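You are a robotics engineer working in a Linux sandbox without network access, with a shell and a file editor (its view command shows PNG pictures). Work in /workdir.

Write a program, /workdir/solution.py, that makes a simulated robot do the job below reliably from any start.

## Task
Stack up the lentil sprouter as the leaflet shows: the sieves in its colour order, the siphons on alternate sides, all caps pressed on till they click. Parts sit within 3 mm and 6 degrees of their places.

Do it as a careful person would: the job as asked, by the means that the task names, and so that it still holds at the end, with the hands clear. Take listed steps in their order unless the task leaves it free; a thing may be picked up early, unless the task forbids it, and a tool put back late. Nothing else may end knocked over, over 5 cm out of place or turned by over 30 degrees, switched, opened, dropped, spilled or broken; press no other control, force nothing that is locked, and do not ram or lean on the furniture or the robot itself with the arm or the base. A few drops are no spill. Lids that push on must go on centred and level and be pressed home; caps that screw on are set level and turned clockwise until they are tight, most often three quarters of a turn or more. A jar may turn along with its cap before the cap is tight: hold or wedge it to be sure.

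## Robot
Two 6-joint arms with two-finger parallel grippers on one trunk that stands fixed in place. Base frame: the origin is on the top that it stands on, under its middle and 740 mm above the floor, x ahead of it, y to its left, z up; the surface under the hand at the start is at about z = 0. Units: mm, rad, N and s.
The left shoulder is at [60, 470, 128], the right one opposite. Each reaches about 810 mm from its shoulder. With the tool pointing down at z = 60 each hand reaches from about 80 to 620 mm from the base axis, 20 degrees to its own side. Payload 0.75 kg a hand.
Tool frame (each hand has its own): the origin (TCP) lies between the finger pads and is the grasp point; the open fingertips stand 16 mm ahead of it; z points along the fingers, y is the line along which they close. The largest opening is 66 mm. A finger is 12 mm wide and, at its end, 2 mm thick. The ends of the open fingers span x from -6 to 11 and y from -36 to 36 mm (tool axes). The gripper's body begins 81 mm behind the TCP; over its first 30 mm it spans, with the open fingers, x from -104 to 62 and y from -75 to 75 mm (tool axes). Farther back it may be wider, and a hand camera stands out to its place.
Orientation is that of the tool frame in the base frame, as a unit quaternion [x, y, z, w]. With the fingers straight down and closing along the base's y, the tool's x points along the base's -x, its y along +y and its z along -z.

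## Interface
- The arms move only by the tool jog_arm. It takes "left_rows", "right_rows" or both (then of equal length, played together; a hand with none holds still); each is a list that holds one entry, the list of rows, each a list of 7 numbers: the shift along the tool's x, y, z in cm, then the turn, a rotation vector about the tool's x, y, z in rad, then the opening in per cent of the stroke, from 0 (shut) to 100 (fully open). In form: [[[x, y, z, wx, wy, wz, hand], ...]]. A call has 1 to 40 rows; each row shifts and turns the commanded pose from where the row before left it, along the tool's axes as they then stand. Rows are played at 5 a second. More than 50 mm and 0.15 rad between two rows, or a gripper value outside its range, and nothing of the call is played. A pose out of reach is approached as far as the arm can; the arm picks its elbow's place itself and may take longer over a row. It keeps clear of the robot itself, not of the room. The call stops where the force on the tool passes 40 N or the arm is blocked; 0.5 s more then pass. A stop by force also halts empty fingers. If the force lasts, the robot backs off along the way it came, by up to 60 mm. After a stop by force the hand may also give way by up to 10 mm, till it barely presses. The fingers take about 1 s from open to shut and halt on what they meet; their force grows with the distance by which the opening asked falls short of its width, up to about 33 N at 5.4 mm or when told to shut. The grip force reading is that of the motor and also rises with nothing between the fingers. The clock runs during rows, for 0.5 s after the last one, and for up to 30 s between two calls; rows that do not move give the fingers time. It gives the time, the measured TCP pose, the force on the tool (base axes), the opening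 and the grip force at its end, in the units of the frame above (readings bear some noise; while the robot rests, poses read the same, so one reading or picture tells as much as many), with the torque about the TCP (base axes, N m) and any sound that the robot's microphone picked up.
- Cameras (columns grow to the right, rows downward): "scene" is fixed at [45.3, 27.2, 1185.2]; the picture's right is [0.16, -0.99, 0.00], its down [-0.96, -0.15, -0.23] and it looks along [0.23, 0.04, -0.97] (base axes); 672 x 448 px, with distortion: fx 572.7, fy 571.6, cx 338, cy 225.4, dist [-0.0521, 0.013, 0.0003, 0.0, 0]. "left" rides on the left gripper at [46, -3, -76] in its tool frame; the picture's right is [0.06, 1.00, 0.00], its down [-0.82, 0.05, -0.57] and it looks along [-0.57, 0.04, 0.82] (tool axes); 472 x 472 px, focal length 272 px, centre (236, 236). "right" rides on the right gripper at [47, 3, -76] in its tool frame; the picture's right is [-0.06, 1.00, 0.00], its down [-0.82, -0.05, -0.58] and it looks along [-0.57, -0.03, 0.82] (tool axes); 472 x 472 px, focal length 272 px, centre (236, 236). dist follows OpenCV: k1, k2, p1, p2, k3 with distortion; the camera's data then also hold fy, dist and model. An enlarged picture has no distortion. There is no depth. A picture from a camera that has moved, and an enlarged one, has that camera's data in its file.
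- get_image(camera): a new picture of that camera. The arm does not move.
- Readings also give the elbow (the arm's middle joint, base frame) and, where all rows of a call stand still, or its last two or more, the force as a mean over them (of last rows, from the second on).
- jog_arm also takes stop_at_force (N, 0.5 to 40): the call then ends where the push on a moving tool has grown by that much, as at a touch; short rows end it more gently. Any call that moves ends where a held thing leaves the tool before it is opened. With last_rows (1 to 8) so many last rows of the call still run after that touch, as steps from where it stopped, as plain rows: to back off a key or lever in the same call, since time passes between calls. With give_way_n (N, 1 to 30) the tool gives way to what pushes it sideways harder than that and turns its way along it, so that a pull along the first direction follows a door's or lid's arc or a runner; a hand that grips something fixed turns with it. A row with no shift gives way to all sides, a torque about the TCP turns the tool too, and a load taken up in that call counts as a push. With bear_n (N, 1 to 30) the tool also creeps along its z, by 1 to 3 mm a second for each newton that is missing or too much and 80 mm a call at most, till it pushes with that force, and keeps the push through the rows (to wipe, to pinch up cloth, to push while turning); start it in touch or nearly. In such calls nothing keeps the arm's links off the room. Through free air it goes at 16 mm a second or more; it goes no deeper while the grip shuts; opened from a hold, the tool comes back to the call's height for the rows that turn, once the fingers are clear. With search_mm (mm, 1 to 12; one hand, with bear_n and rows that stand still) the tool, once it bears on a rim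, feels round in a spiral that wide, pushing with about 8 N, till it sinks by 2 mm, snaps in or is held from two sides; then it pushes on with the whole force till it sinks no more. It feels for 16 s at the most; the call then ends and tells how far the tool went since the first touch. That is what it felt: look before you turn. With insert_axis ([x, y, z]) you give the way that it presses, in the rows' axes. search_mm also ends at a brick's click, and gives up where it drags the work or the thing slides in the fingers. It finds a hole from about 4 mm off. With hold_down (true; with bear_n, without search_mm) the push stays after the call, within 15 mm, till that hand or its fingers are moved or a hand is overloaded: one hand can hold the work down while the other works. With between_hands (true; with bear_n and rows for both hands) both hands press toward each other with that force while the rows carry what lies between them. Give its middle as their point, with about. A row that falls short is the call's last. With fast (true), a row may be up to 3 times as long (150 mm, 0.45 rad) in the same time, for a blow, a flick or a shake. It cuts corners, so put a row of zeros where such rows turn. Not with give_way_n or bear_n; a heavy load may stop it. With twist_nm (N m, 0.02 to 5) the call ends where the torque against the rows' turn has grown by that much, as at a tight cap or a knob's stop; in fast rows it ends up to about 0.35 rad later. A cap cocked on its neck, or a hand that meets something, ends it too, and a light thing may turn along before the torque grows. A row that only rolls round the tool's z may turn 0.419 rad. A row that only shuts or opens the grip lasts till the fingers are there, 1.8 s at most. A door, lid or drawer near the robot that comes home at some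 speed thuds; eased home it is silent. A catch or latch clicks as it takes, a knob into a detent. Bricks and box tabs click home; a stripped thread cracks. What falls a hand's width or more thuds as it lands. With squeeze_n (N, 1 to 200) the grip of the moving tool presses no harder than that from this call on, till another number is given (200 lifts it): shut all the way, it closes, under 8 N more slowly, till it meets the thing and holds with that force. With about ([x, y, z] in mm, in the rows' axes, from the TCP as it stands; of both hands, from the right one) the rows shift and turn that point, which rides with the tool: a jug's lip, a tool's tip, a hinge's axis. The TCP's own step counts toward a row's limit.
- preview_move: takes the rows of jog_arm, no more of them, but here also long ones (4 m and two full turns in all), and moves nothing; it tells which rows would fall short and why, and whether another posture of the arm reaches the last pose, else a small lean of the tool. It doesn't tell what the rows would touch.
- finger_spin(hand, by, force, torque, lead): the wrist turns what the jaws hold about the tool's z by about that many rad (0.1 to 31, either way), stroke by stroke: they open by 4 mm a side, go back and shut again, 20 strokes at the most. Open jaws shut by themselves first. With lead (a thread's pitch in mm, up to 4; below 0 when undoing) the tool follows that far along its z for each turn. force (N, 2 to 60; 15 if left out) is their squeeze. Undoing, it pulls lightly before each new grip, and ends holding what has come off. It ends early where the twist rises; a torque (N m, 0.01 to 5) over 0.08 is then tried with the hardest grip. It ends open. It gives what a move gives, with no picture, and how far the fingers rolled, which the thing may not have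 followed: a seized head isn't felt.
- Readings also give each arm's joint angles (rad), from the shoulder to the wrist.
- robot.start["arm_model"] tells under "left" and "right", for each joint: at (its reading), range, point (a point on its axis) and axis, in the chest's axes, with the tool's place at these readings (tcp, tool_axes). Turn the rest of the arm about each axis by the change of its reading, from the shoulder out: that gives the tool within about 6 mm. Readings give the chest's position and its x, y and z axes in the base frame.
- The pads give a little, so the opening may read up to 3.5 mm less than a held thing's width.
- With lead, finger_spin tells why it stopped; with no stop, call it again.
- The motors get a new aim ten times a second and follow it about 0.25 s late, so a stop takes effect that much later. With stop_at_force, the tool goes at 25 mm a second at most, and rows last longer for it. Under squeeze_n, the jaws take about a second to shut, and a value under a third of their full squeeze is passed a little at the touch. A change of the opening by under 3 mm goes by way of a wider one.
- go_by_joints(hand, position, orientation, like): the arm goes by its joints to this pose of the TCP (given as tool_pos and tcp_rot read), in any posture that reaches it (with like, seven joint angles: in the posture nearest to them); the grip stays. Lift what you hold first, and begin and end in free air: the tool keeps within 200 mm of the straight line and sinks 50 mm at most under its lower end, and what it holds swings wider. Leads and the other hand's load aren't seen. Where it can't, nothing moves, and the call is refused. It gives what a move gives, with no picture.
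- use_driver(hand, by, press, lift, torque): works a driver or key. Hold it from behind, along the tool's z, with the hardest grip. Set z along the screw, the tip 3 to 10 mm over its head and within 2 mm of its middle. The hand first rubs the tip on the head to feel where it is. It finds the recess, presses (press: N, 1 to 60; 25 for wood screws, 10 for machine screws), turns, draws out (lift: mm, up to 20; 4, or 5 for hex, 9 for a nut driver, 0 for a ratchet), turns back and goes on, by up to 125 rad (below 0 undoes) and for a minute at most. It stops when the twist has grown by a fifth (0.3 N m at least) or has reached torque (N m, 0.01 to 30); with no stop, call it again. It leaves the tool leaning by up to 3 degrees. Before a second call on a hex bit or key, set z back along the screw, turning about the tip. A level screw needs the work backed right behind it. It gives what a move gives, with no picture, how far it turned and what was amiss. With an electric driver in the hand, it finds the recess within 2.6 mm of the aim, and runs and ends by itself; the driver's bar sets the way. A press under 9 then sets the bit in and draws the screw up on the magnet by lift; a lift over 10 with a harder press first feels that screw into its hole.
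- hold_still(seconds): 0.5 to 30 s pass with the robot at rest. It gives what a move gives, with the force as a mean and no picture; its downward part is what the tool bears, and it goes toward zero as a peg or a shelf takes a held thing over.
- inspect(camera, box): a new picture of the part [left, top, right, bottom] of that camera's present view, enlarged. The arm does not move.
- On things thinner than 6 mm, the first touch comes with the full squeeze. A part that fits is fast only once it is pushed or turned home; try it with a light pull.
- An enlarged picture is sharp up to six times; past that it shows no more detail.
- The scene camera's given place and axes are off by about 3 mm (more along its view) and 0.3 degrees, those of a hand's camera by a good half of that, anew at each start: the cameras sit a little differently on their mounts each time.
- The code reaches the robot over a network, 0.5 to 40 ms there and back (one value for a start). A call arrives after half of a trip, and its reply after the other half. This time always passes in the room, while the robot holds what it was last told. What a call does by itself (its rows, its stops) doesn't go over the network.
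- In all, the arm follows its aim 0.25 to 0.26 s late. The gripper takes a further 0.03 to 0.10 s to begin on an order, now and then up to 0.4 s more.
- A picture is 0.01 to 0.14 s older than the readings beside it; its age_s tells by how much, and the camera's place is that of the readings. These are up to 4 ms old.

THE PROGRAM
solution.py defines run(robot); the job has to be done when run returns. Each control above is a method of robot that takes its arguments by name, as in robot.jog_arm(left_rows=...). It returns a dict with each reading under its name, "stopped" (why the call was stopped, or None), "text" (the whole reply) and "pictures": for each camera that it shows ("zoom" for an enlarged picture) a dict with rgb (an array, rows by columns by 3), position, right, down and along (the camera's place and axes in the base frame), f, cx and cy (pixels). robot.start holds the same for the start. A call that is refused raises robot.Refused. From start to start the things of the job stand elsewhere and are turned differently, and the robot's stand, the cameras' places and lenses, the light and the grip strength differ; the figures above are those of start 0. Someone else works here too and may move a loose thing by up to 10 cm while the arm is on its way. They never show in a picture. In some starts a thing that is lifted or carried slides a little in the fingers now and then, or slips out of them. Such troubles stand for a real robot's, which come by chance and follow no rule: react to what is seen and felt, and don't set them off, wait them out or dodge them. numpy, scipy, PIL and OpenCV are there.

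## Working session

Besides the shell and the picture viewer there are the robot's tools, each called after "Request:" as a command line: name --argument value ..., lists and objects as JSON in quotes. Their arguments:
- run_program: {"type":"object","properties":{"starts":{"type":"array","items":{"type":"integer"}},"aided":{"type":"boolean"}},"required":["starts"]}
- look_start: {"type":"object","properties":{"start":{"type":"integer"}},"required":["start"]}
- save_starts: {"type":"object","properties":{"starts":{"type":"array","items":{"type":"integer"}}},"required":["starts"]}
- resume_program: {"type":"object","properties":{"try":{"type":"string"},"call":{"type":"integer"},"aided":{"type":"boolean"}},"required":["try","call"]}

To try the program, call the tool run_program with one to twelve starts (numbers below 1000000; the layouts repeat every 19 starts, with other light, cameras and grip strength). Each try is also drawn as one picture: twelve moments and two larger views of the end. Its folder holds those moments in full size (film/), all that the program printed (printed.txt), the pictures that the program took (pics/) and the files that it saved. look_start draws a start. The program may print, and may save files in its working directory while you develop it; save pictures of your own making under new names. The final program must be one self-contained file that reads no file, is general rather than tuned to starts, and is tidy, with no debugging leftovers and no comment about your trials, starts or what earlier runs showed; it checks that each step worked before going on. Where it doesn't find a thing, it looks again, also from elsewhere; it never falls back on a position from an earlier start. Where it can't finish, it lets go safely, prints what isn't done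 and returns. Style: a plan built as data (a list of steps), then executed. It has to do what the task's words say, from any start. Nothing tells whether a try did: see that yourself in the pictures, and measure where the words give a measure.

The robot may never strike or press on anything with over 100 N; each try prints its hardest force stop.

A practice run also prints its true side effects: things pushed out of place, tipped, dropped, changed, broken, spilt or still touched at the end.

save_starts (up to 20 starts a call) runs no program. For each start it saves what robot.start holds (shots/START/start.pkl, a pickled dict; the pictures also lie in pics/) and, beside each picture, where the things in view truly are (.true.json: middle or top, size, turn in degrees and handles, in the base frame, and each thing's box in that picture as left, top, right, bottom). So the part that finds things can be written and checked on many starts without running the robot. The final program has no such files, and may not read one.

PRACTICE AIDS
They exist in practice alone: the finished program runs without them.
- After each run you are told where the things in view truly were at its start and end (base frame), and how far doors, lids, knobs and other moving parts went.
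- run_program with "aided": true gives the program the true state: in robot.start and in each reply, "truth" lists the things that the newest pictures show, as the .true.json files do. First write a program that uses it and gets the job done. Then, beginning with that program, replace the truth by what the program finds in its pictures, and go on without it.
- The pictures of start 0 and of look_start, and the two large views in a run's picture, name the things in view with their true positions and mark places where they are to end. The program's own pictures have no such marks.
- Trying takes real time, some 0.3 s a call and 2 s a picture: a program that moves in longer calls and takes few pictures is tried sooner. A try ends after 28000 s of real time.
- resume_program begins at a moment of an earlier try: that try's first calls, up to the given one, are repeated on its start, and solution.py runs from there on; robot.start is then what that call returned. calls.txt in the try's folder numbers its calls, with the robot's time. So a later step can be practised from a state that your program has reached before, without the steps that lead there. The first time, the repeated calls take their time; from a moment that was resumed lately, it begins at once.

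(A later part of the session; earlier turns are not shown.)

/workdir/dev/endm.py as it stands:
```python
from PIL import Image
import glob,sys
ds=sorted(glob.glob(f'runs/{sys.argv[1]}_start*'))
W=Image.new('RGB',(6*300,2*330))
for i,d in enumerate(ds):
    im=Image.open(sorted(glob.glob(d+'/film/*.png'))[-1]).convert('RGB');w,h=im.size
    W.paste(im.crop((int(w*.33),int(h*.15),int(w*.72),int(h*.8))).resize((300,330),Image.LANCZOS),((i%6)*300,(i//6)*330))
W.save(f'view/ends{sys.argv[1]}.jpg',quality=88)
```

Request:
run_program --starts '[172,173,174,175,176,177,178,179,180,181,182,183]'

```text
start 172: the program ran to its end; ended at 1108 s after 547 calls; force stops 0; side effects: none; picture: runs/063_start172/film.png
truly, at the start (base frame, mm): drip pan middle [358.0, 35.0, 20.0], turned -90.0 degrees; sprouting tray middle [151.0, -112.0, 20.0], turned -78.0 degrees; green seed sieve middle [420.0, 303.0, 9.0], turned -113.0 degrees; sprouting tray middle [185.0, -270.0, 20.0], turned -139.0 degrees; orange seed sieve middle [289.0, 187.0, 9.0], turned -100.0 degrees; sprouting tray middle [376.0, -138.0, 20.0], turned -87.0 degrees; blue seed sieve middle [474.0, 495.0, 9.0], turned -27.0 degrees; sprouting tray middle [358.0, -310.0, 20.0], turned -93.0 degrees; yellow seed sieve middle [445.0, 163.0, 9.0], turned -109.0 degrees; sprouting tray middle [520.0, -161.0, 20.0], turned -92.0 degrees; purple seed sieve middle [337.0, 334.0, 9.0], turned -108.0 degrees; sprouter lid middle [497.0, -348.0, 15.0], turned -69.0 degrees; watering funnel middle [207.0, 13.0, 21.0], turned -85.0 degrees; siphon cap middle [168.0, 190.0, 9.0], turned 43.0 degrees; siphon cap middle [208.0, 153.0, 9.0], turned -81.0 degrees; siphon cap middle [236.0,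 367.0, 9.0], turned -61.0 degrees
truly, at the end (base frame, mm): drip pan middle [358.0, 34.0, 20.0], turned -90.0 degrees; sprouting tray middle [358.0, 33.0, 185.0], turned -90.0 degrees; green seed sieve middle [358.0, 52.0, 49.0], turned -90.0 degrees; sprouting tray middle [358.0, 34.0, 86.0], turned 90.0 degrees; orange seed sieve middle [358.0, 15.0, 82.0], turned -90.0 degrees; sprouting tray middle [358.0, 34.0, 53.0], turned -90.0 degrees; blue seed sieve middle [357.0, 52.0, 115.0], turned -91.0 degrees; sprouting tray middle [358.0, 34.0, 152.0], turned 90.0 degrees; yellow seed sieve middle [357.0, 15.0, 148.0], turned -91.0 degrees; sprouting tray middle [357.0, 34.0, 119.0], turned -90.0 degrees; purple seed sieve middle [358.0, 51.0, 181.0], turned 90.0 degrees; sprouter lid middle [358.0, 34.0, 213.0], turned -90.0 degrees; watering funnel middle [358.0, 70.0, 229.0], turned 15.0 degrees; siphon cap middle [358.0, 76.0, 83.0], turned 13.0 degrees; siphon cap middle [358.0, 76.0, 149.0], turned -111.0 degrees; vent cap middle [358.0, -6.0, 218.0], turned 10.0 degrees
The sprouter is stacked up.

start 173: the program ran to its end; ended at 1148 s after 580 calls; force stops 0; side effects: none; picture: runs/063_start173/film.png
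truly, at the start (base frame, mm): drip pan middle [393.0, -1.0, 20.0], turned -90.0 degrees; sprouting tray middle [123.0, -83.0, 20.0], turned 76.0 degrees; green seed sieve middle [442.0, 249.0, 9.0], turned -83.0 degrees; sprouting tray middle [185.0, -263.0, 20.0], turned -50.0 degrees; orange seed sieve middle [320.0, 172.0, 9.0], turned -95.0 degrees; sprouting tray middle [414.0, -179.0, 20.0], turned -84.0 degrees; blue seed sieve middle [147.0, 240.0, 9.0], turned 1.0 degrees; sprouting tray middle [426.0, -342.0, 20.0], turned -112.0 degrees; yellow seed sieve middle [474.0, 141.0, 9.0], turned -91.0 degrees; sprouting tray middle [578.0, -276.0, 20.0], turned -75.0 degrees; purple seed sieve middle [326.0, 299.0, 9.0], turned -94.0 degrees; sprouter lid middle [522.0, -439.0, 15.0], turned 59.0 degrees; watering funnel middle [229.0, -10.0, 21.0], turned -71.0 degrees; siphon cap middle [310.0, -134.0, 9.0], turned -52.0 degrees; siphon cap middle [331.0, -101.0, 9.0], turned 162.0 degrees; siphon cap middle [261.0, -138.0, 9.0], turned 136.0 degrees
truly, at the end (base frame, mm): drip pan middle [393.0, 0.0, 20.0], turned -90.0 degrees; sprouting tray middle [394.0, 0.0, 119.0], turned -90.0 degrees; green seed sieve middle [393.0, 18.0, 49.0], turned -90.0 degrees; sprouting tray middle [394.0, 0.0, 86.0], turned 90.0 degrees; orange seed sieve middle [394.0, -18.0, 82.0], turned -91.0 degrees; sprouting tray middle [394.0, 0.0, 53.0], turned -90.0 degrees; blue seed sieve middle [394.0, 17.0, 115.0], turned -90.0 degrees; sprouting tray middle [394.0, 0.0, 152.0], turned 89.0 degrees; yellow seed sieve middle [393.0, -18.0, 148.0], turned -91.0 degrees; sprouting tray middle [394.0, -1.0, 185.0], turned -91.0 degrees; purple seed sieve middle [394.0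, 17.0, 181.0], turned 89.0 degrees; sprouter lid middle [394.0, 0.0, 213.0], turned -91.0 degrees; watering funnel middle [394.0, 36.0, 229.0], turned -100.0 degrees; siphon cap middle [394.0, 42.0, 83.0], turned -102.0 degrees; siphon cap middle [394.0, -42.0, 50.0], turned -167.0 degrees; siphon cap middle [394.0, -42.0, 116.0], turned 146.0 degrees
The sprouter is stacked up.

start 174: the program ran to its end; ended at 1072 s after 513 calls; force stops 0; side effects: none; picture: runs/063_start174/film.png
truly, at the start (base frame, mm): drip pan middle [393.0, 70.0, 20.0], turned -90.0 degrees; sprouting tray middle [268.0, -121.0, 20.0], turned -82.0 degrees; green seed sieve middle [455.0, 306.0, 9.0], turned -97.0 degrees; sprouting tray middle [212.0, -312.0, 20.0], turned -7.0 degrees; orange seed sieve middle [324.0, 192.0, 9.0], turned -117.0 degrees; sprouting tray middle [412.0, -105.0, 20.0], turned -82.0 degrees; blue seed sieve middle [395.0, 474.0, 9.0], turned -143.0 degrees; sprouting tray middle [427.0, -283.0, 20.0], turned -71.0 degrees; yellow seed sieve middle [341.0, 353.0, 9.0], turned 43.0 degrees; sprouting tray middle [542.0, -106.0, 20.0], turned -87.0 degrees; purple seed sieve middle [174.0, 221.0, 9.0], turned 126.0 degrees; sprouter lid middle [545.0, -233.0, 15.0], turned -81.0 degrees; watering funnel middle [238.0, 19.0, 21.0], turned -121.0 degrees; siphon cap middle [226.0, 292.0, 9.0], turned -67.0 degrees; siphon cap middle [363.0, 593.0, 9.0], turned -101.0 degrees; siphon cap middle [244.0, 512.0, 9.0], turned 53.0 degrees
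truly, at the end (base frame, mm): drip pan middle [393.0, 70.0, 20.0], turned -90.0 degrees; sprouting tray middle [394.0, 70.0, 185.0], turned -88.0 degrees; green seed sieve middle [393.0, 87.0, 49.0], turned -90.0 degrees; sprouting tray middle [394.0, 70.0, 152.0], turned 91.0 degrees; orange seed sieve middle [394.0, 53.0, 82.0], turned -90.0 degrees; sprouting tray middle [394.0, 70.0, 53.0], turned -90.0 degrees; blue seed sieve middle [393.0, 87.0, 115.0], turned -90.0 degrees; sprouting tray middle [394.0, 70.0, 86.0], turned 90.0 degrees; yellow seed sieve middle [396.0, 52.0, 148.0], turned -89.0 degrees; sprouting tray middle [394.0, 70.0, 119.0], turned -89.0 degrees; purple seed sieve middle [393.0, 88.0, 181.0], turned -89.0 degrees; sprouter lid middle [393.0, 70.0, 213.0], turned -88.0 degrees; watering funnel middle [392.0, 106.0, 229.0], turned 93.0 degrees; siphon cap middle [394.0, 28.0, 50.0], turned 62.0 degrees; siphon cap middle [395.0, 28.0, 182.0], turned 50.0 degrees; siphon cap middle [394.0, 28.0, 116.0], turned 124.0 degrees
The sprouter is stacked up.

start 175: the program ran to its end; ended at 1139 s after 562 calls; force stops 0; side effects: none; picture: runs/063_start175/film.png
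truly, at the start (base frame, mm): drip pan middle [393.0, 70.0, 20.0], turned -90.0 degrees; sprouting tray middle [295.0, -144.0, 20.0], turned -97.0 degrees; green seed sieve middle [454.0, 348.0, 9.0], turned -103.0 degrees; sprouting tray middle [123.0, -269.0, 20.0], turned 167.0 degrees; orange seed sieve middle [176.0, 120.0, 9.0], turned 39.0 degrees; sprouting tray middle [419.0, -122.0, 20.0], turned -99.0 degrees; blue seed sieve middle [494.0, 536.0, 9.0], turned -77.0 degrees; sprouting tray middle [355.0, -293.0, 20.0], turned -118.0 degrees; yellow seed sieve middle [473.0, 220.0, 9.0], turned -90.0 degrees; sprouting tray middle [514.0, -110.0, 20.0], turned -93.0 degrees; purple seed sieve middle [219.0, 473.0, 9.0], turned -166.0 degrees; sprouter lid middle [553.0, -338.0, 15.0], turned 117.0 degrees; watering funnel middle [249.0, 26.0, 21.0], turned -71.0 degrees; siphon cap middle [215.0, 186.0, 9.0], turned -73.0 degrees; siphon cap middle [281.0, 146.0, 9.0], turned 155.0 degrees; siphon cap middle [339.0, -48.0, 9.0], turned 122.0 degrees
truly, at the end (base frame, mm): drip pan middle [393.0, 70.0, 20.0], turned -90.0 degrees; sprouting tray middle [393.0, 69.0, 152.0], turned 90.0 degrees; green seed sieve middle [393.0, 87.0, 49.0], turned -90.0 degrees; sprouting tray middle [393.0, 70.0, 185.0], turned -90.0 degrees; orange seed sieve middle [393.0, 51.0, 82.0], turned 90.0 degrees; sprouting tray middle [393.0, 69.0, 119.0], turned -90.0 degrees; blue seed sieve middle [393.0, 87.0, 115.0], turned -90.0 degrees; sprouting tray middle [393.0, 70.0, 86.0], turned 90.0 degrees; yellow seed sieve middle [394.0, 52.0, 148.0], turned -90.0 degrees; sprouting tray middle [393.0, 70.0, 53.0], turned -90.0 degrees; purple seed sieve middle [393.0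, 87.0, 181.0], turned -90.0 degrees; sprouter lid middle [393.0, 70.0, 213.0], turned -90.0 degrees; watering funnel middle [393.0, 107.0, 229.0], turned 40.0 degrees; siphon cap middle [393.0, 27.0, 116.0], turned 77.0 degrees; siphon cap middle [393.0, 28.0, 50.0], turned 112.0 degrees; siphon cap middle [393.0, 28.0, 182.0], turned 100.0 degrees
The sprouter is stacked up.

start 176: the program ran to its end; ended at 1198 s after 582 calls; force stops 0; side effects: none; picture: runs/063_start176/film.png
truly, at the start (base frame, mm): 
truly, at the end (base frame, mm): drip pan middle [393.0, 0.0, 20.0], turned -90.0 degrees; sprouting tray middle [393.0, 0.0, 119.0], turned -90.0 degrees; green seed sieve middle [393.0, 17.0, 49.0], turned -90.0 degrees; sprouting tray middle [393.0, -1.0, 86.0], turned 90.0 degrees; orange seed sieve middle [394.0, -18.0, 82.0], turned -91.0 degrees; sprouting tray middle [394.0, -1.0, 53.0], turned -90.0 degrees; blue seed sieve middle [393.0, 17.0, 115.0], turned -90.0 degrees; sprouting tray middle [392.0, 0.0, 152.0], turned 89.0 degrees; yellow seed sieve middle [392.0, -17.0, 148.0], turned -91.0 degrees; sprouting tray middle [392.0, 0.0, 185.0], turned -91.0 degrees; purple seed sieve middle [393.0, 17.0, 181.0], turned 90.0 degrees; sprouter lid middle [392.0, 0.0, 213.0], turned -91.0 degrees; watering funnel middle [393.0, 35.0, 229.0], turned -163.0 degrees; siphon cap middle [393.0, 42.0, 149.0], turned -176.0 degrees; siphon cap middle [394.0, 41.0, 83.0], turned -87.0 degrees; vent cap middle [391.0, -40.0, 218.0], turned 17.0 degrees
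The sprouter is stacked up.

start 177: the program ran to its end; ended at 1157 s after 570 calls; force stops 0; side effects: none; picture: runs/063_start177/film.png
truly, at the start (base frame, mm): 
truly, at the end (base frame, mm): drip pan middle [393.0, 70.0, 20.0], turned -90.0 degrees; sprouting tray middle [393.0, 70.0, 86.0], turned 90.0 degrees; green seed sieve middle [394.0, 88.0, 49.0], turned -89.0 degrees; sprouting tray middle [393.0, 70.0, 152.0], turned 90.0 degrees; orange seed sieve middle [394.0, 53.0, 82.0], turned -90.0 degrees; sprouting tray middle [393.0, 70.0, 185.0], turned -90.0 degrees; blue seed sieve middle [394.0, 88.0, 115.0], turned 89.0 degrees; sprouting tray middle [393.0, 70.0, 119.0], turned -90.0 degrees; yellow seed sieve middle [393.0, 53.0, 148.0], turned -91.0 degrees; sprouting tray middle [394.0, 70.0, 53.0], turned -90.0 degrees; purple seed sieve middle [393.0, 88.0, 181.0], turned 91.0 degrees; sprouter lid middle [393.0, 70.0, 213.0], turned -90.0 degrees; watering funnel middle [394.0, 106.0, 229.0], turned 91.0 degrees; siphon cap middle [394.0, 112.0, 83.0], turned 31.0 degrees; siphon cap middle [393.0, 112.0, 149.0], turned -65.0 degrees; vent cap middle [393.0, 30.0, 218.0], turned -86.0 degrees
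The sprouter is stacked up.

start 178: the program ran to its end; ended at 1134 s after 565 calls; force stops 0; side effects: none; picture: runs/063_start178/film.png
truly, at the start (base frame, mm): drip pan middle [393.0, -1.0, 20.0], turned -90.0 degrees; sprouting tray middle [287.0, -182.0, 20.0], turned -97.0 degrees; green seed sieve middle [433.0, 336.0, 9.0], turned 124.0 degrees; sprouting tray middle [129.0, -249.0, 20.0], turned 46.0 degrees; orange seed sieve middle [290.0, 147.0, 9.0], turned -62.0 degrees; sprouting tray middle [427.0, -160.0, 20.0], turned -83.0 degrees; blue seed sieve middle [291.0, 502.0, 9.0], turned 132.0 degrees; sprouting tray middle [339.0, -403.0, 20.0], turned 42.0 degrees; yellow seed sieve middle [479.0, 127.0, 9.0], turned -58.0 degrees; sprouting tray middle [537.0, -221.0, 20.0], turned -87.0 degrees; purple seed sieve middle [337.0, 403.0, 9.0], turned -54.0 degrees; sprouter lid middle [596.0, -368.0, 15.0], turned -150.0 degrees; watering funnel middle [268.0, -21.0, 21.0], turned -90.0 degrees; siphon cap middle [212.0, -121.0, 9.0], turned -62.0 degrees; siphon cap middle [349.0, 197.0, 9.0], turned 59.0 degrees; siphon cap middle [153.0, 79.0, 9.0], turned -49.0 degrees
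truly, at the end (base frame, mm): drip pan middle [393.0, -1.0, 20.0], turned -90.0 degrees; sprouting tray middle [393.0, -1.0, 53.0], turned -90.0 degrees; green seed sieve middle [392.0, 16.0, 49.0], turned 90.0 degrees; sprouting tray middle [393.0, 0.0, 152.0], turned 90.0 degrees; orange seed sieve middle [393.0, -17.0, 82.0], turned -90.0 degrees; sprouting tray middle [393.0, -1.0, 86.0], turned 90.0 degrees; blue seed sieve middle [393.0, 17.0, 115.0], turned -91.0 degrees; sprouting tray middle [393.0, 0.0, 185.0], turned -90.0 degrees; yellow seed sieve middle [393.0, -17.0, 148.0], turned -90.0 degrees; sprouting tray middle [393.0, -1.0, 119.0], turned -90.0 degrees; purple seed sieve middle [393.0, 19.0, 181.0], turned 90.0 degrees; sprouter lid middle [393.0, -1.0, 213.0], turned -90.0 degrees; watering funnel middle [393.0, 35.0, 229.0], turned 21.0 degrees; siphon cap middle [393.0, 42.0, 149.0], turned -39.0 degrees; siphon cap middle [393.0, 41.0, 83.0], turned 162.0 degrees; vent cap middle [393.0, -41.0, 218.0], turned 153.0 degrees
The sprouter is stacked up.

start 179: the program ran to its end; ended at 1155 s after 561 calls; force stops 0; side effects: none; picture: runs/063_start179/film.png
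truly, at the start (base frame, mm): drip pan middle [393.0, 70.0, 20.0], turned -90.0 degrees; sprouting tray middle [276.0, -103.0, 20.0], turned -115.0 degrees; green seed sieve middle [425.0, 466.0, 9.0], turned -129.0 degrees; sprouting tray middle [173.0, -279.0, 20.0], turned 142.0 degrees; orange seed sieve middle [280.0, 226.0, 9.0], turned -90.0 degrees; sprouting tray middle [410.0, -107.0, 20.0], turned -101.0 degrees; blue seed sieve middle [249.0, 462.0, 9.0], turned 35.0 degrees; sprouting tray middle [387.0, -299.0, 20.0], turned -100.0 degrees; yellow seed sieve middle [479.0, 240.0, 9.0], turned -87.0 degrees; sprouting tray middle [498.0, -170.0, 20.0], turned -113.0 degrees; purple seed sieve middle [365.0, 326.0, 9.0], turned 132.0 degrees; sprouter lid middle [579.0, -343.0, 15.0], turned -92.0 degrees; watering funnel middle [238.0, 54.0, 21.0], turned -108.0 degrees; siphon cap middle [148.0, 19.0, 9.0], turned -88.0 degrees; siphon cap middle [211.0, 149.0, 9.0], turned -86.0 degrees; siphon cap middle [467.0, 373.0, 9.0], turned -10.0 degrees
truly, at the end (base frame, mm): drip pan middle [393.0, 70.0, 20.0], turned -90.0 degrees; sprouting tray middle [394.0, 69.0, 185.0], turned -90.0 degrees; green seed sieve middle [394.0, 87.0, 49.0], turned -90.0 degrees; sprouting tray middle [393.0, 69.0, 152.0], turned 90.0 degrees; orange seed sieve middle [393.0, 51.0, 82.0], turned 91.0 degrees; sprouting tray middle [393.0, 69.0, 119.0], turned -90.0 degrees; blue seed sieve middle [393.0, 86.0, 115.0], turned 90.0 degrees; sprouting tray middle [393.0, 69.0, 86.0], turned 90.0 degrees; yellow seed sieve middle [394.0, 52.0, 148.0], turned -90.0 degrees; sprouting tray middle [393.0, 70.0, 53.0], turned -90.0 degrees; purple seed sieve middle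 [395.0, 86.0, 181.0], turned -90.0 degrees; sprouter lid middle [393.0, 69.0, 213.0], turned -90.0 degrees; watering funnel middle [393.0, 105.0, 229.0], turned -2.0 degrees; vent cap middle [393.0, 29.0, 218.0], turned -178.0 degrees
The sprouter is stacked up.

start 180: the program ran to its end; ended at 1068 s after 527 calls; force stops 0; side effects: none; picture: runs/063_start180/film.png
truly, at the start (base frame, mm): drip pan middle [370.0, 30.0, 20.0], turned -74.0 degrees; sprouting tray middle [154.0, -146.0, 20.0], turned -74.0 degrees; green seed sieve middle [447.0, 237.0, 9.0], turned -88.0 degrees; sprouting tray middle [275.0, -356.0, 20.0], turned -61.0 degrees; orange seed sieve middle [240.0, 136.0, 9.0], turned 64.0 degrees; sprouting tray middle [366.0, -179.0, 20.0], turned -60.0 degrees; blue seed sieve middle [397.0, 444.0, 9.0], turned -82.0 degrees; sprouting tray middle [449.0, -349.0, 20.0], turned -99.0 degrees; yellow seed sieve middle [473.0, 149.0, 9.0], turned -90.0 degrees; sprouting tray middle [492.0, -145.0, 20.0], turned -75.0 degrees; purple seed sieve middle [315.0, 262.0, 9.0], turned -90.0 degrees; sprouter lid middle [604.0, -421.0, 15.0], turned 124.0 degrees; watering funnel middle [249.0, -10.0, 21.0], turned -93.0 degrees; siphon cap middle [162.0, 10.0, 9.0], turned 29.0 degrees; siphon cap middle [134.0, 283.0, 9.0], turned -56.0 degrees; siphon cap middle [170.0, 183.0, 9.0], turned 138.0 degrees
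truly, at the end (base frame, mm): drip pan middle [370.0, 30.0, 20.0], turned -74.0 degrees; sprouting tray middle [371.0, 30.0, 86.0], turned 106.0 degrees; green seed sieve middle [365.0, 47.0, 49.0], turned -74.0 degrees; sprouting tray middle [371.0, 29.0, 152.0], turned 106.0 degrees; orange seed sieve middle [376.0, 13.0, 82.0], turned 106.0 degrees; sprouting tray middle [371.0, 30.0, 119.0], turned -74.0 degrees; blue seed sieve middle [366.0, 47.0, 115.0], turned -74.0 degrees; sprouting tray middle [371.0, 28.0, 185.0], turned -74.0 degrees; yellow seed sieve middle [376.0, 12.0, 148.0], turned -75.0 degrees; sprouting tray middle [370.0, 30.0, 53.0], turned -74.0 degrees; purple seed sieve middle [367.0, 44.0, 181.0], turned 106.0 degrees; sprouter lid middle [371.0, 28.0, 213.0], turned -74.0 degrees; watering funnel middle [363.0, 58.0, 232.0], turned -37.0 degrees; siphon cap middle [382.0, -11.0, 50.0], turned 14.0 degrees; siphon cap middle [382.0, -12.0, 182.0], turned 109.0 degrees; siphon cap middle [382.0, -11.0, 116.0], turned 32.0 degrees
The sprouter is stacked up.

start 181: the program ran to its end; ended at 1092 s after 527 calls; force stops 0; side effects: none; picture: runs/063_start181/film.png
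truly, at the start (base frame, mm): drip pan middle [393.0, 70.0, 20.0], turned -90.0 degrees; sprouting tray middle [124.0, -102.0, 20.0], turned -51.0 degrees; green seed sieve middle [137.0, 208.0, 9.0], turned -104.0 degrees; sprouting tray middle [233.0, -304.0, 20.0], turned 41.0 degrees; orange seed sieve middle [302.0, 214.0, 9.0], turned -100.0 degrees; sprouting tray middle [395.0, -150.0, 20.0], turned -86.0 degrees; blue seed sieve middle [417.0, 447.0, 9.0], turned -135.0 degrees; sprouting tray middle [411.0, -408.0, 20.0], turned -154.0 degrees; yellow seed sieve middle [468.0, 267.0, 9.0], turned -75.0 degrees; sprouting tray middle [600.0, -153.0, 20.0], turned -47.0 degrees; purple seed sieve middle [211.0, 408.0, 9.0], turned -8.0 degrees; sprouter lid middle [560.0, -268.0, 15.0], turned 142.0 degrees; watering funnel middle [243.0, -13.0, 21.0], turned -104.0 degrees; siphon cap middle [361.0, 282.0, 9.0], turned 61.0 degrees; siphon cap middle [308.0, -35.0, 9.0], turned -99.0 degrees; siphon cap middle [200.0, 33.0, 9.0], turned -146.0 degrees
truly, at the end (base frame, mm): drip pan middle [393.0, 70.0, 20.0], turned -90.0 degrees; sprouting tray middle [393.0, 70.0, 152.0], turned 90.0 degrees; green seed sieve middle [393.0, 87.0, 49.0], turned -90.0 degrees; sprouting tray middle [393.0, 70.0, 185.0], turned -90.0 degrees; orange seed sieve middle [395.0, 53.0, 82.0], turned -90.0 degrees; sprouting tray middle [394.0, 70.0, 86.0], turned 90.0 degrees; blue seed sieve middle [393.0, 88.0, 115.0], turned 90.0 degrees; sprouting tray middle [394.0, 70.0, 53.0], turned -90.0 degrees; yellow seed sieve middle [392.0, 51.0, 148.0], turned -90.0 degrees; sprouting tray middle [393.0, 70.0, 119.0], turned -90.0 degrees; purple seed sieve middle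 [393.0, 87.0, 181.0], turned 90.0 degrees; sprouter lid middle [393.0, 71.0, 213.0], turned -90.0 degrees; watering funnel middle [393.0, 106.0, 229.0], turned -6.0 degrees; siphon cap middle [393.0, 28.0, 116.0], turned -168.0 degrees; siphon cap middle [394.0, 28.0, 50.0], turned -165.0 degrees; siphon cap middle [393.0, 28.0, 182.0], turned -54.0 degrees
The sprouter is stacked up.

start 182: the program ran to its end; ended at 1145 s after 557 calls; force stops 0; side effects: none; picture: runs/063_start182/film.png
truly, at the start (base frame, mm): 
truly, at the end (base frame, mm): drip pan middle [393.0, -1.0, 20.0], turned -90.0 degrees; sprouting tray middle [394.0, 0.0, 185.0], turned -90.0 degrees; green seed sieve middle [393.0, 17.0, 49.0], turned -90.0 degrees; sprouting tray middle [394.0, -1.0, 53.0], turned -90.0 degrees; orange seed sieve middle [394.0, -18.0, 82.0], turned -90.0 degrees; sprouting tray middle [394.0, -1.0, 86.0], turned 90.0 degrees; blue seed sieve middle [394.0, 17.0, 115.0], turned -89.0 degrees; sprouting tray middle [394.0, 0.0, 152.0], turned 90.0 degrees; yellow seed sieve middle [395.0, -18.0, 148.0], turned -89.0 degrees; sprouting tray middle [394.0, 0.0, 119.0], turned -90.0 degrees; purple seed sieve middle [394.0, 17.0, 181.0], turned 90.0 degrees; sprouter lid middle [394.0, 0.0, 213.0], turned -89.0 degrees; watering funnel middle [393.0, 35.0, 229.0], turned -2.0 degrees; siphon cap middle [394.0, -43.0, 50.0], turned 126.0 degrees; siphon cap middle [394.0, 42.0, 149.0], turned 131.0 degrees; siphon cap middle [394.0, -42.0, 116.0], turned 21.0 degrees
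The sprouter is stacked up.

start 183: the program ran to its end; ended at 1061 s after 520 calls; force stops 0; side effects: none; picture: runs/063_start183/film.png
truly, at the start (base frame, mm): 
truly, at the end (base frame, mm): drip pan middle [393.0, 70.0, 20.0], turned -90.0 degrees; sprouting tray middle [394.0, 69.0, 185.0], turned -89.0 degrees; green seed sieve middle [393.0, 87.0, 49.0], turned -90.0 degrees; sprouting tray middle [394.0, 69.0, 152.0], turned 90.0 degrees; orange seed sieve middle [394.0, 52.0, 82.0], turned 89.0 degrees; sprouting tray middle [394.0, 69.0, 119.0], turned -90.0 degrees; blue seed sieve middle [394.0, 87.0, 115.0], turned 90.0 degrees; sprouting tray middle [393.0, 69.0, 86.0], turned 90.0 degrees; yellow seed sieve middle [394.0, 52.0, 148.0], turned -90.0 degrees; sprouting tray middle [394.0, 70.0, 53.0], turned -90.0 degrees; purple seed sieve middle [394.0, 87.0, 181.0], turned 91.0 degrees; sprouter lid middle [394.0, 69.0, 213.0], turned -89.0 degrees; watering funnel middle [394.0, 105.0, 229.0], turned 59.0 degrees; siphon cap middle [394.0, 111.0, 149.0], turned 127.0 degrees; siphon cap middle [393.0, 111.0, 83.0], turned -138.0 degrees; vent cap middle [394.0, 29.0, 218.0], turned -44.0 degrees
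The sprouter is stacked up.
```

```bash
cd /workdir && python3 dev/endm.py 063; ls runs/063_start180/pics | grep -v json | tail -26 | tr '\n' ' '; tail -66 runs/063_start180/calls.txt | tr '\n' ';'; python3 - <<'E'
import cv2,numpy as np,glob
fs=sorted(glob.glob('runs/063_start180/pics/*.png'))
fs=[f for f in fs if 'zoom' not in f and 'scene' not in f][-14:-2]
ims=[cv2.resize(cv2.imread(f),(450,450),interpolation=cv2.INTER_AREA) for f in fs]
for f,im in zip(fs,ims): cv2.putText(im,f.split('/')[-1],(2,16),0,.6,(0,255,255),1)
cv2.imwrite('view/a.jpg',np.vstack([np.hstack(ims[i:i+4]) for i in (0,4,8)]))
E
```

```text
494_left.png 498_right.png 499_left.png 504_left.png 508_right.png 510_right.png 516_right.png 518_left.png 520_left.png 525_zoom.png 527_right.png 529_left.png 530_right.png 533_right.png 536_left.png 537_right.png 543_right.png 546_left.png 548_left.png 552_zoom.png 554_right.png 556_left.png 557_right.png 560_right.png 564_left.png 565_right.png 462 936.4 s jog_arm;463 936.5 s get_image;464 938.5 s jog_arm;465 940.4 s jog_arm;466 942.3 s jog_arm;467 948.2 s jog_arm;468 948.2 s get_image;469 952.3 s jog_arm;470 952.3 s get_image;471 954.4 s jog_arm;472 954.4 s get_image;473 956.4 s jog_arm;474 958.9 s jog_arm;475 960.7 s jog_arm;476 963.0 s jog_arm;477 963.2 s inspect;478 967.5 s jog_arm;479 967.5 s get_image;480 973.5 s jog_arm;481 973.5 s get_image;482 973.6 s get_image;483 975.4 s jog_arm;484 982.6 s jog_arm;485 982.7 s get_image;486 984.6 s jog_arm;487 986.9 s jog_arm;488 986.9 s get_image;489 987.0 s get_image;490 988.6 s jog_arm;491 990.2 s jog_arm;492 991.9 s jog_arm;493 993.9 s jog_arm;494 993.9 s get_image;495 1000.3 s jog_arm;496 1005.5 s jog_arm;497 1005.6 s get_image;498 1007.6 s jog_arm;499 1007.6 s get_image;500 1009.6 s jog_arm;501 1011.5 s jog_arm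;502 1013.6 s jog_arm;503 1014.3 s inspect;504 1018.7 s jog_arm;505 1018.7 s get_image;506 1025.5 s jog_arm;507 1025.5 s get_image;508 1025.6 s get_image;509 1027.3 s jog_arm;510 1033.6 s jog_arm;511 1033.6 s get_image;512 1035.4 s jog_arm;513 1037.8 s jog_arm;514 1039.3 s jog_arm;515 1039.3 s get_image;516 1039.4 s get_image;517 1042.0 s jog_arm;518 1042.8 s go_by_joints;519 1044.3 s jog_arm;520 1046.3 s jog_arm;521 1047.8 s jog_arm;522 1050.2 s jog_arm;523 1052.5 s jog_arm;524 1055.9 s jog_arm;525 1061.3 s jog_arm;526 1062.1 s go_by_joints;527 1068.1 s jog_arm;
```

View /workdir/view/a.jpg

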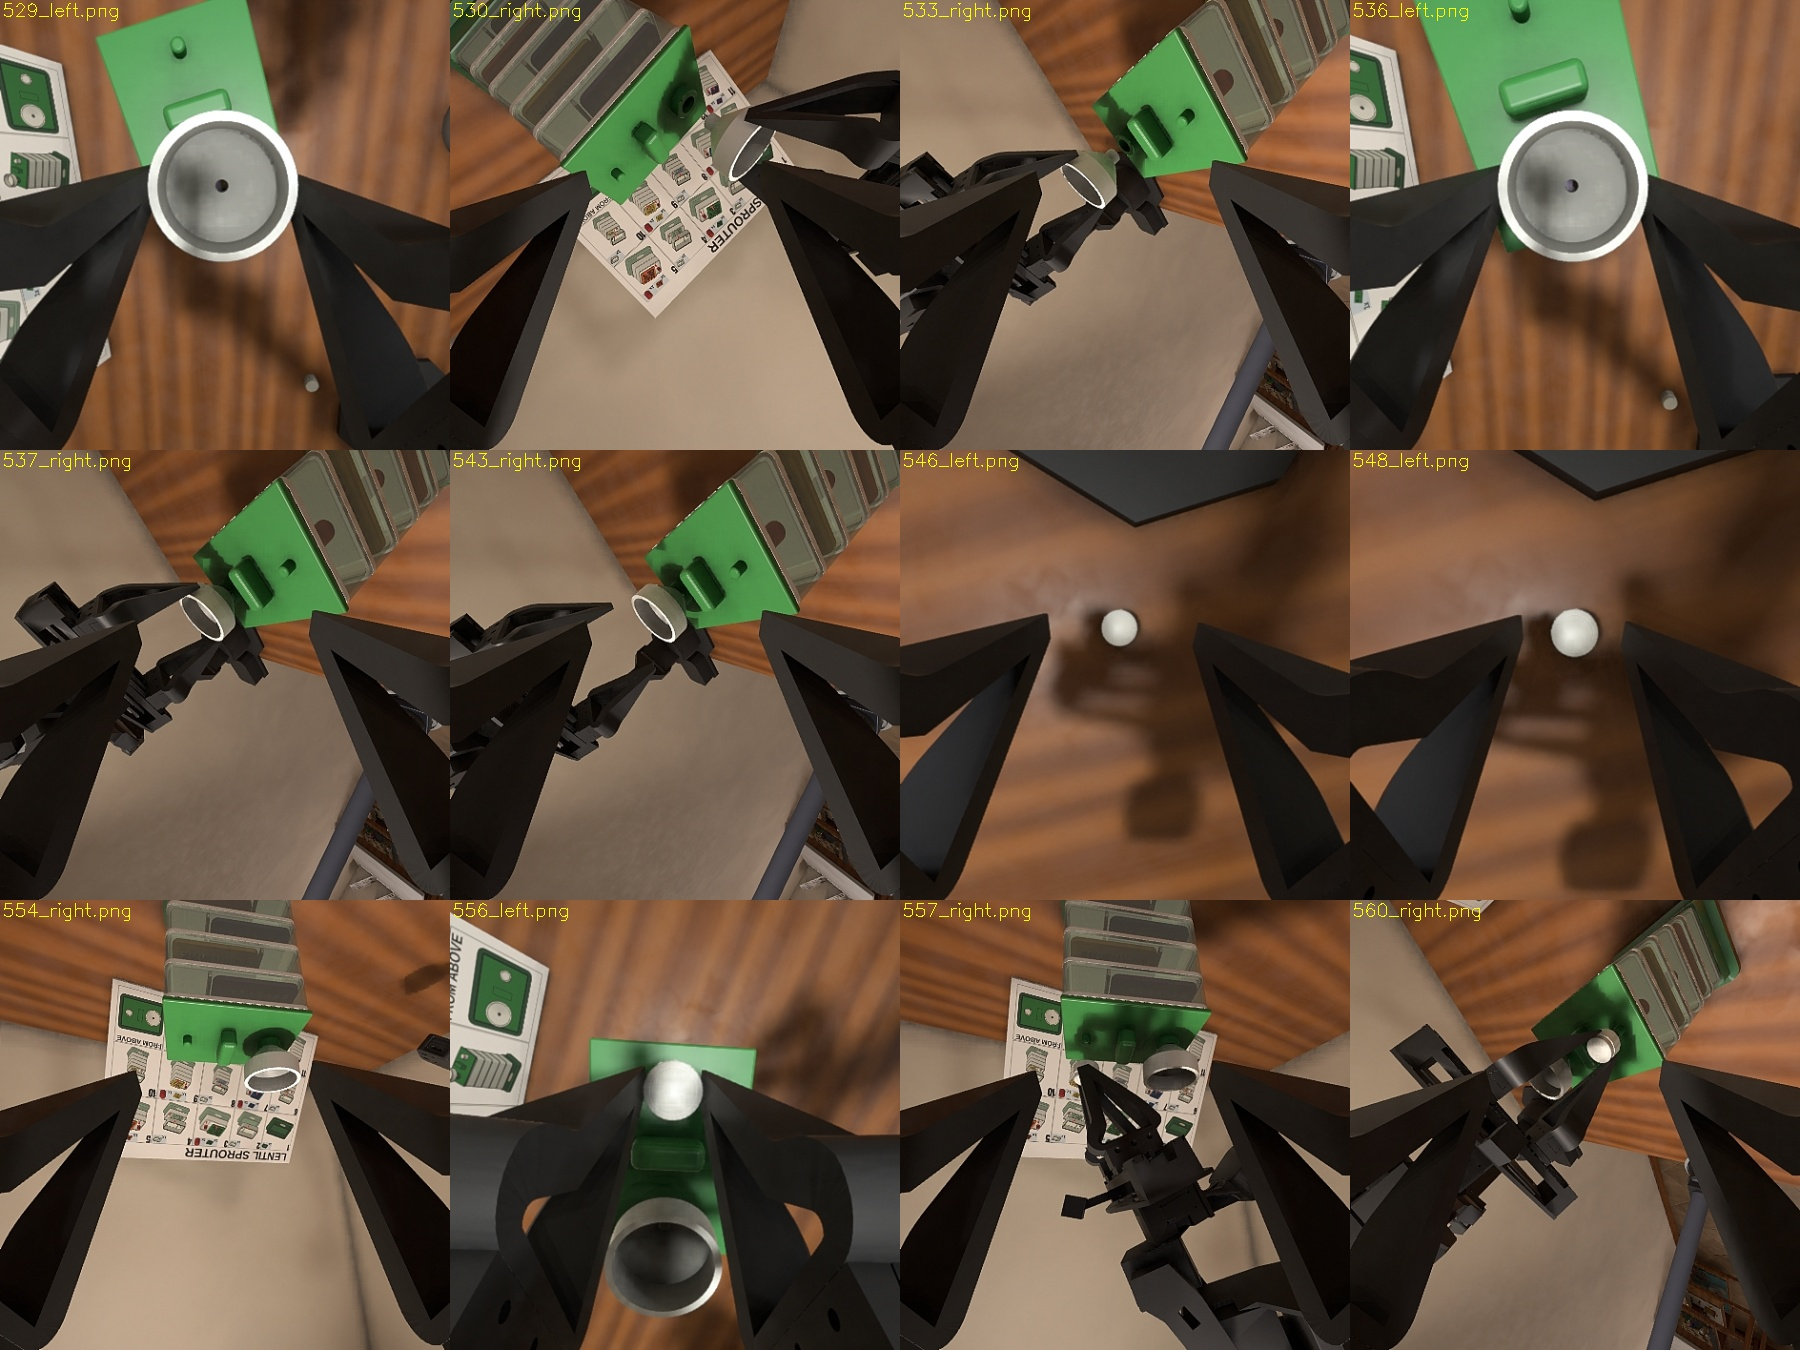

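```bash
cd /workdir && cat > solution.py <<'E'
def run(robot):
    seen={}
    print({k:v for k,v in robot.start.items() if k.startswith('left_') and k[5:] in ('tool_pos','tcp_rot','force','finger_gap')},robot.start.get('heard'))
    for r in (robot.start, robot.get_image(camera='left'), robot.get_image(camera='right'), robot.get_image(camera='scene')):
        for t in r.get('truth') or []:
            c=t['centre']
            if c[2]>200: seen[t['name'],round(c[2])]=(c,t['yaw'],t['tilt'])
    for k in sorted(seen,key=lambda k:k[1]): print(k,seen[k])
E
```

```text
(no output)
```

Request:
resume_program --try "063_start180" --call 514 --aided true

```text
start 180: the program ran to its end; ended at 1039 s after 3 calls; force stops 0; side effects: sprout vent is still touched; picture: runs/064_start180/film.png
truly, at the start (base frame, mm): drip pan middle [370.0, 30.0, 20.0], turned -74.0 degrees; sprouting tray middle [154.0, -146.0, 20.0], turned -74.0 degrees; green seed sieve middle [447.0, 237.0, 9.0], turned -88.0 degrees; sprouting tray middle [275.0, -356.0, 20.0], turned -61.0 degrees; orange seed sieve middle [240.0, 136.0, 9.0], turned 64.0 degrees; sprouting tray middle [366.0, -179.0, 20.0], turned -60.0 degrees; blue seed sieve middle [397.0, 444.0, 9.0], turned -82.0 degrees; sprouting tray middle [449.0, -349.0, 20.0], turned -99.0 degrees; yellow seed sieve middle [473.0, 149.0, 9.0], turned -90.0 degrees; sprouting tray middle [492.0, -145.0, 20.0], turned -75.0 degrees; purple seed sieve middle [315.0, 262.0, 9.0], turned -90.0 degrees; sprouter lid middle [604.0, -421.0, 15.0], turned 124.0 degrees; watering funnel middle [249.0, -10.0, 21.0], turned -93.0 degrees; siphon cap middle [162.0, 10.0, 9.0], turned 29.0 degrees; siphon cap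 middle [134.0, 283.0, 9.0], turned -56.0 degrees; siphon cap middle [170.0, 183.0, 9.0], turned 138.0 degrees
truly, at the end (base frame, mm): drip pan middle [370.0, 30.0, 20.0], turned -74.0 degrees; sprouting tray middle [370.0, 29.0, 86.0], turned 106.0 degrees; green seed sieve middle [365.0, 47.0, 49.0], turned -74.0 degrees; sprouting tray middle [370.0, 29.0, 152.0], turned 106.0 degrees; orange seed sieve middle [376.0, 12.0, 82.0], turned 106.0 degrees; sprouting tray middle [370.0, 29.0, 119.0], turned -74.0 degrees; blue seed sieve middle [366.0, 47.0, 115.0], turned -74.0 degrees; sprouting tray middle [369.0, 30.0, 185.0], turned -74.0 degrees; yellow seed sieve middle [374.0, 14.0, 148.0], turned -74.0 degrees; sprouting tray middle [370.0, 29.0, 53.0], turned -74.0 degrees; purple seed sieve middle [366.0, 47.0, 181.0], turned 106.0 degrees; sprouter lid middle [369.0, 29.0, 213.0], turned -74.0 degrees; watering funnel middle [359.0, 64.0, 229.0], turned -42.0 degrees; siphon cap middle [381.0, -11.0, 182.0], turned 110.0 degrees; siphon cap middle [381.0, -11.0, 116.0], turned 32.0 degrees; vent cap middle [379.0, -9.0, 219.0], turned 44.0 degrees
{'left_tool_pos': [381.2, 3.0, 230.1], 'left_tcp_rot': [0.771, -0.607, 0.15, 0.125], 'left_force': [8.0, -10.7, 8.7], 'left_finger_gap': 21.0} None
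('sprouter lid', 213) ([369.0, 29.0, 213.0], -74.0, 0)
('vent cap', 219) ([379.0, -9.0, 219.0], 44.0, 0)
('watering funnel', 229) ([359.0, 64.0, 229.0], -42.0, 0)
```

Request:
resume_program --try "063_start180" --call 522 --aided true

```text
start 180: the program ran to its end; ended at 1050 s after 3 calls; force stops 0; side effects: none; picture: runs/065_start180/film.png
truly, at the start (base frame, mm): drip pan middle [370.0, 30.0, 20.0], turned -74.0 degrees; sprouting tray middle [154.0, -146.0, 20.0], turned -74.0 degrees; green seed sieve middle [447.0, 237.0, 9.0], turned -88.0 degrees; sprouting tray middle [275.0, -356.0, 20.0], turned -61.0 degrees; orange seed sieve middle [240.0, 136.0, 9.0], turned 64.0 degrees; sprouting tray middle [366.0, -179.0, 20.0], turned -60.0 degrees; blue seed sieve middle [397.0, 444.0, 9.0], turned -82.0 degrees; sprouting tray middle [449.0, -349.0, 20.0], turned -99.0 degrees; yellow seed sieve middle [473.0, 149.0, 9.0], turned -90.0 degrees; sprouting tray middle [492.0, -145.0, 20.0], turned -75.0 degrees; purple seed sieve middle [315.0, 262.0, 9.0], turned -90.0 degrees; sprouter lid middle [604.0, -421.0, 15.0], turned 124.0 degrees; watering funnel middle [249.0, -10.0, 21.0], turned -93.0 degrees; siphon cap middle [162.0, 10.0, 9.0], turned 29.0 degrees; siphon cap middle [134.0, 283.0, 9.0], turned -56.0 degrees; siphon cap middle [170.0, 183.0, 9.0], turned 138.0 degrees
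truly, at the end (base frame, mm): drip pan middle [370.0, 30.0, 20.0], turned -74.0 degrees; sprouting tray middle [370.0, 29.0, 86.0], turned 106.0 degrees; green seed sieve middle [365.0, 47.0, 49.0], turned -74.0 degrees; sprouting tray middle [370.0, 29.0, 152.0], turned 106.0 degrees; orange seed sieve middle [376.0, 12.0, 82.0], turned 106.0 degrees; sprouting tray middle [370.0, 29.0, 119.0], turned -74.0 degrees; blue seed sieve middle [366.0, 47.0, 115.0], turned -74.0 degrees; sprouting tray middle [370.0, 30.0, 185.0], turned -74.0 degrees; yellow seed sieve middle [374.0, 14.0, 148.0], turned -74.0 degrees; sprouting tray middle [370.0, 29.0, 53.0], turned -74.0 degrees; purple seed sieve middle [366.0, 47.0, 181.0], turned 106.0 degrees; sprouter lid middle [371.0, 30.0, 213.0], turned -74.0 degrees; watering funnel middle [361.0, 65.0, 229.0], turned -43.0 degrees; siphon cap middle [381.0, -11.0, 182.0], turned 109.0 degrees; siphon cap middle [381.0, -11.0, 116.0], turned 32.0 degrees; vent cap middle [381.0, -9.0, 218.0], turned 43.0 degrees
{'left_tool_pos': [383.6, 3.8, 229.1], 'left_tcp_rot': [0.774, -0.604, 0.147, 0.116], 'left_force': [0.2, -0.6, -0.8], 'left_finger_gap': 40.5} None
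('sprouter lid', 213) ([371.0, 30.0, 213.0], -74.0, 0)
('vent cap', 218) ([381.0, -9.0, 218.0], 43.0, 0)
('watering funnel', 229) ([361.0, 65.0, 229.0], -43.0, 0)
```

Request:
resume_program --try "063_start180" --call 524 --aided true

```text
start 180: the program ran to its end; ended at 1056 s after 3 calls; force stops 0; side effects: sprout funnel is still touched; picture: runs/066_start180/film.png
truly, at the start (base frame, mm): drip pan middle [370.0, 30.0, 20.0], turned -74.0 degrees; sprouting tray middle [154.0, -146.0, 20.0], turned -74.0 degrees; green seed sieve middle [447.0, 237.0, 9.0], turned -88.0 degrees; sprouting tray middle [275.0, -356.0, 20.0], turned -61.0 degrees; orange seed sieve middle [240.0, 136.0, 9.0], turned 64.0 degrees; sprouting tray middle [366.0, -179.0, 20.0], turned -60.0 degrees; blue seed sieve middle [397.0, 444.0, 9.0], turned -82.0 degrees; sprouting tray middle [449.0, -349.0, 20.0], turned -99.0 degrees; yellow seed sieve middle [473.0, 149.0, 9.0], turned -90.0 degrees; sprouting tray middle [492.0, -145.0, 20.0], turned -75.0 degrees; purple seed sieve middle [315.0, 262.0, 9.0], turned -90.0 degrees; sprouter lid middle [604.0, -421.0, 15.0], turned 124.0 degrees; watering funnel middle [249.0, -10.0, 21.0], turned -93.0 degrees; siphon cap middle [162.0, 10.0, 9.0], turned 29.0 degrees; siphon cap middle [134.0, 283.0, 9.0], turned -56.0 degrees; siphon cap middle [170.0, 183.0, 9.0], turned 138.0 degrees
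truly, at the end (base frame, mm): drip pan middle [370.0, 30.0, 20.0], turned -74.0 degrees; sprouting tray middle [370.0, 29.0, 86.0], turned 106.0 degrees; green seed sieve middle [365.0, 47.0, 49.0], turned -74.0 degrees; sprouting tray middle [370.0, 30.0, 152.0], turned 106.0 degrees; orange seed sieve middle [376.0, 13.0, 83.0], turned 106.0 degrees; sprouting tray middle [370.0, 30.0, 119.0], turned -74.0 degrees; blue seed sieve middle [366.0, 47.0, 115.0], turned -74.0 degrees; sprouting tray middle [370.0, 31.0, 185.0], turned -74.0 degrees; yellow seed sieve middle [374.0, 14.0, 149.0], turned -74.0 degrees; sprouting tray middle [370.0, 29.0, 53.0], turned -74.0 degrees; purple seed sieve middle [366.0, 48.0, 181.0], turned 106.0 degrees; sprouter lid middle [370.0, 32.0, 213.0], turned -74.0 degrees; watering funnel middle [360.0, 70.0, 231.0], turned -42.0 degrees; siphon cap middle [381.0, -9.0, 183.0], turned 110.0 degrees; siphon cap middle [381.0, -11.0, 117.0], turned 32.0 degrees; vent cap middle [381.0, -6.0, 219.0], turned 43.0 degrees
{'left_tool_pos': [380.2, 65.0, 268.3], 'left_tcp_rot': [0.772, -0.604, 0.154, 0.121], 'left_force': [9.6, -14.1, 8.0], 'left_finger_gap': 41.1} None
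('sprouter lid', 213) ([370.0, 32.0, 213.0], -74.0, 0)
('vent cap', 219) ([381.0, -6.0, 219.0], 43.0, 0)
('watering funnel', 231) ([360.0, 70.0, 231.0], -42.0, 12)
```

```bash
cd /workdir; python3 - <<'E'
import cv2,numpy as np,glob
fs=[]
for r in ('065','066'):
    fs+=sorted(glob.glob(f'runs/{r}_start180/pics/*.png'))[-3:]
ims=[cv2.resize(cv2.imread(f)[:,100:548] if 'scene' in f else cv2.imread(f),(560,560),interpolation=cv2.INTER_CUBIC) for f in fs]
for f,im in zip(fs,ims): cv2.putText(im,f[5:9]+f.split('/')[-1],(2,16),0,.6,(0,255,255),1)
cv2.imwrite('view/a.jpg',np.vstack([np.hstack(ims[i:i+3]) for i in (0,3)]))
E
```

```text
(no output)
```

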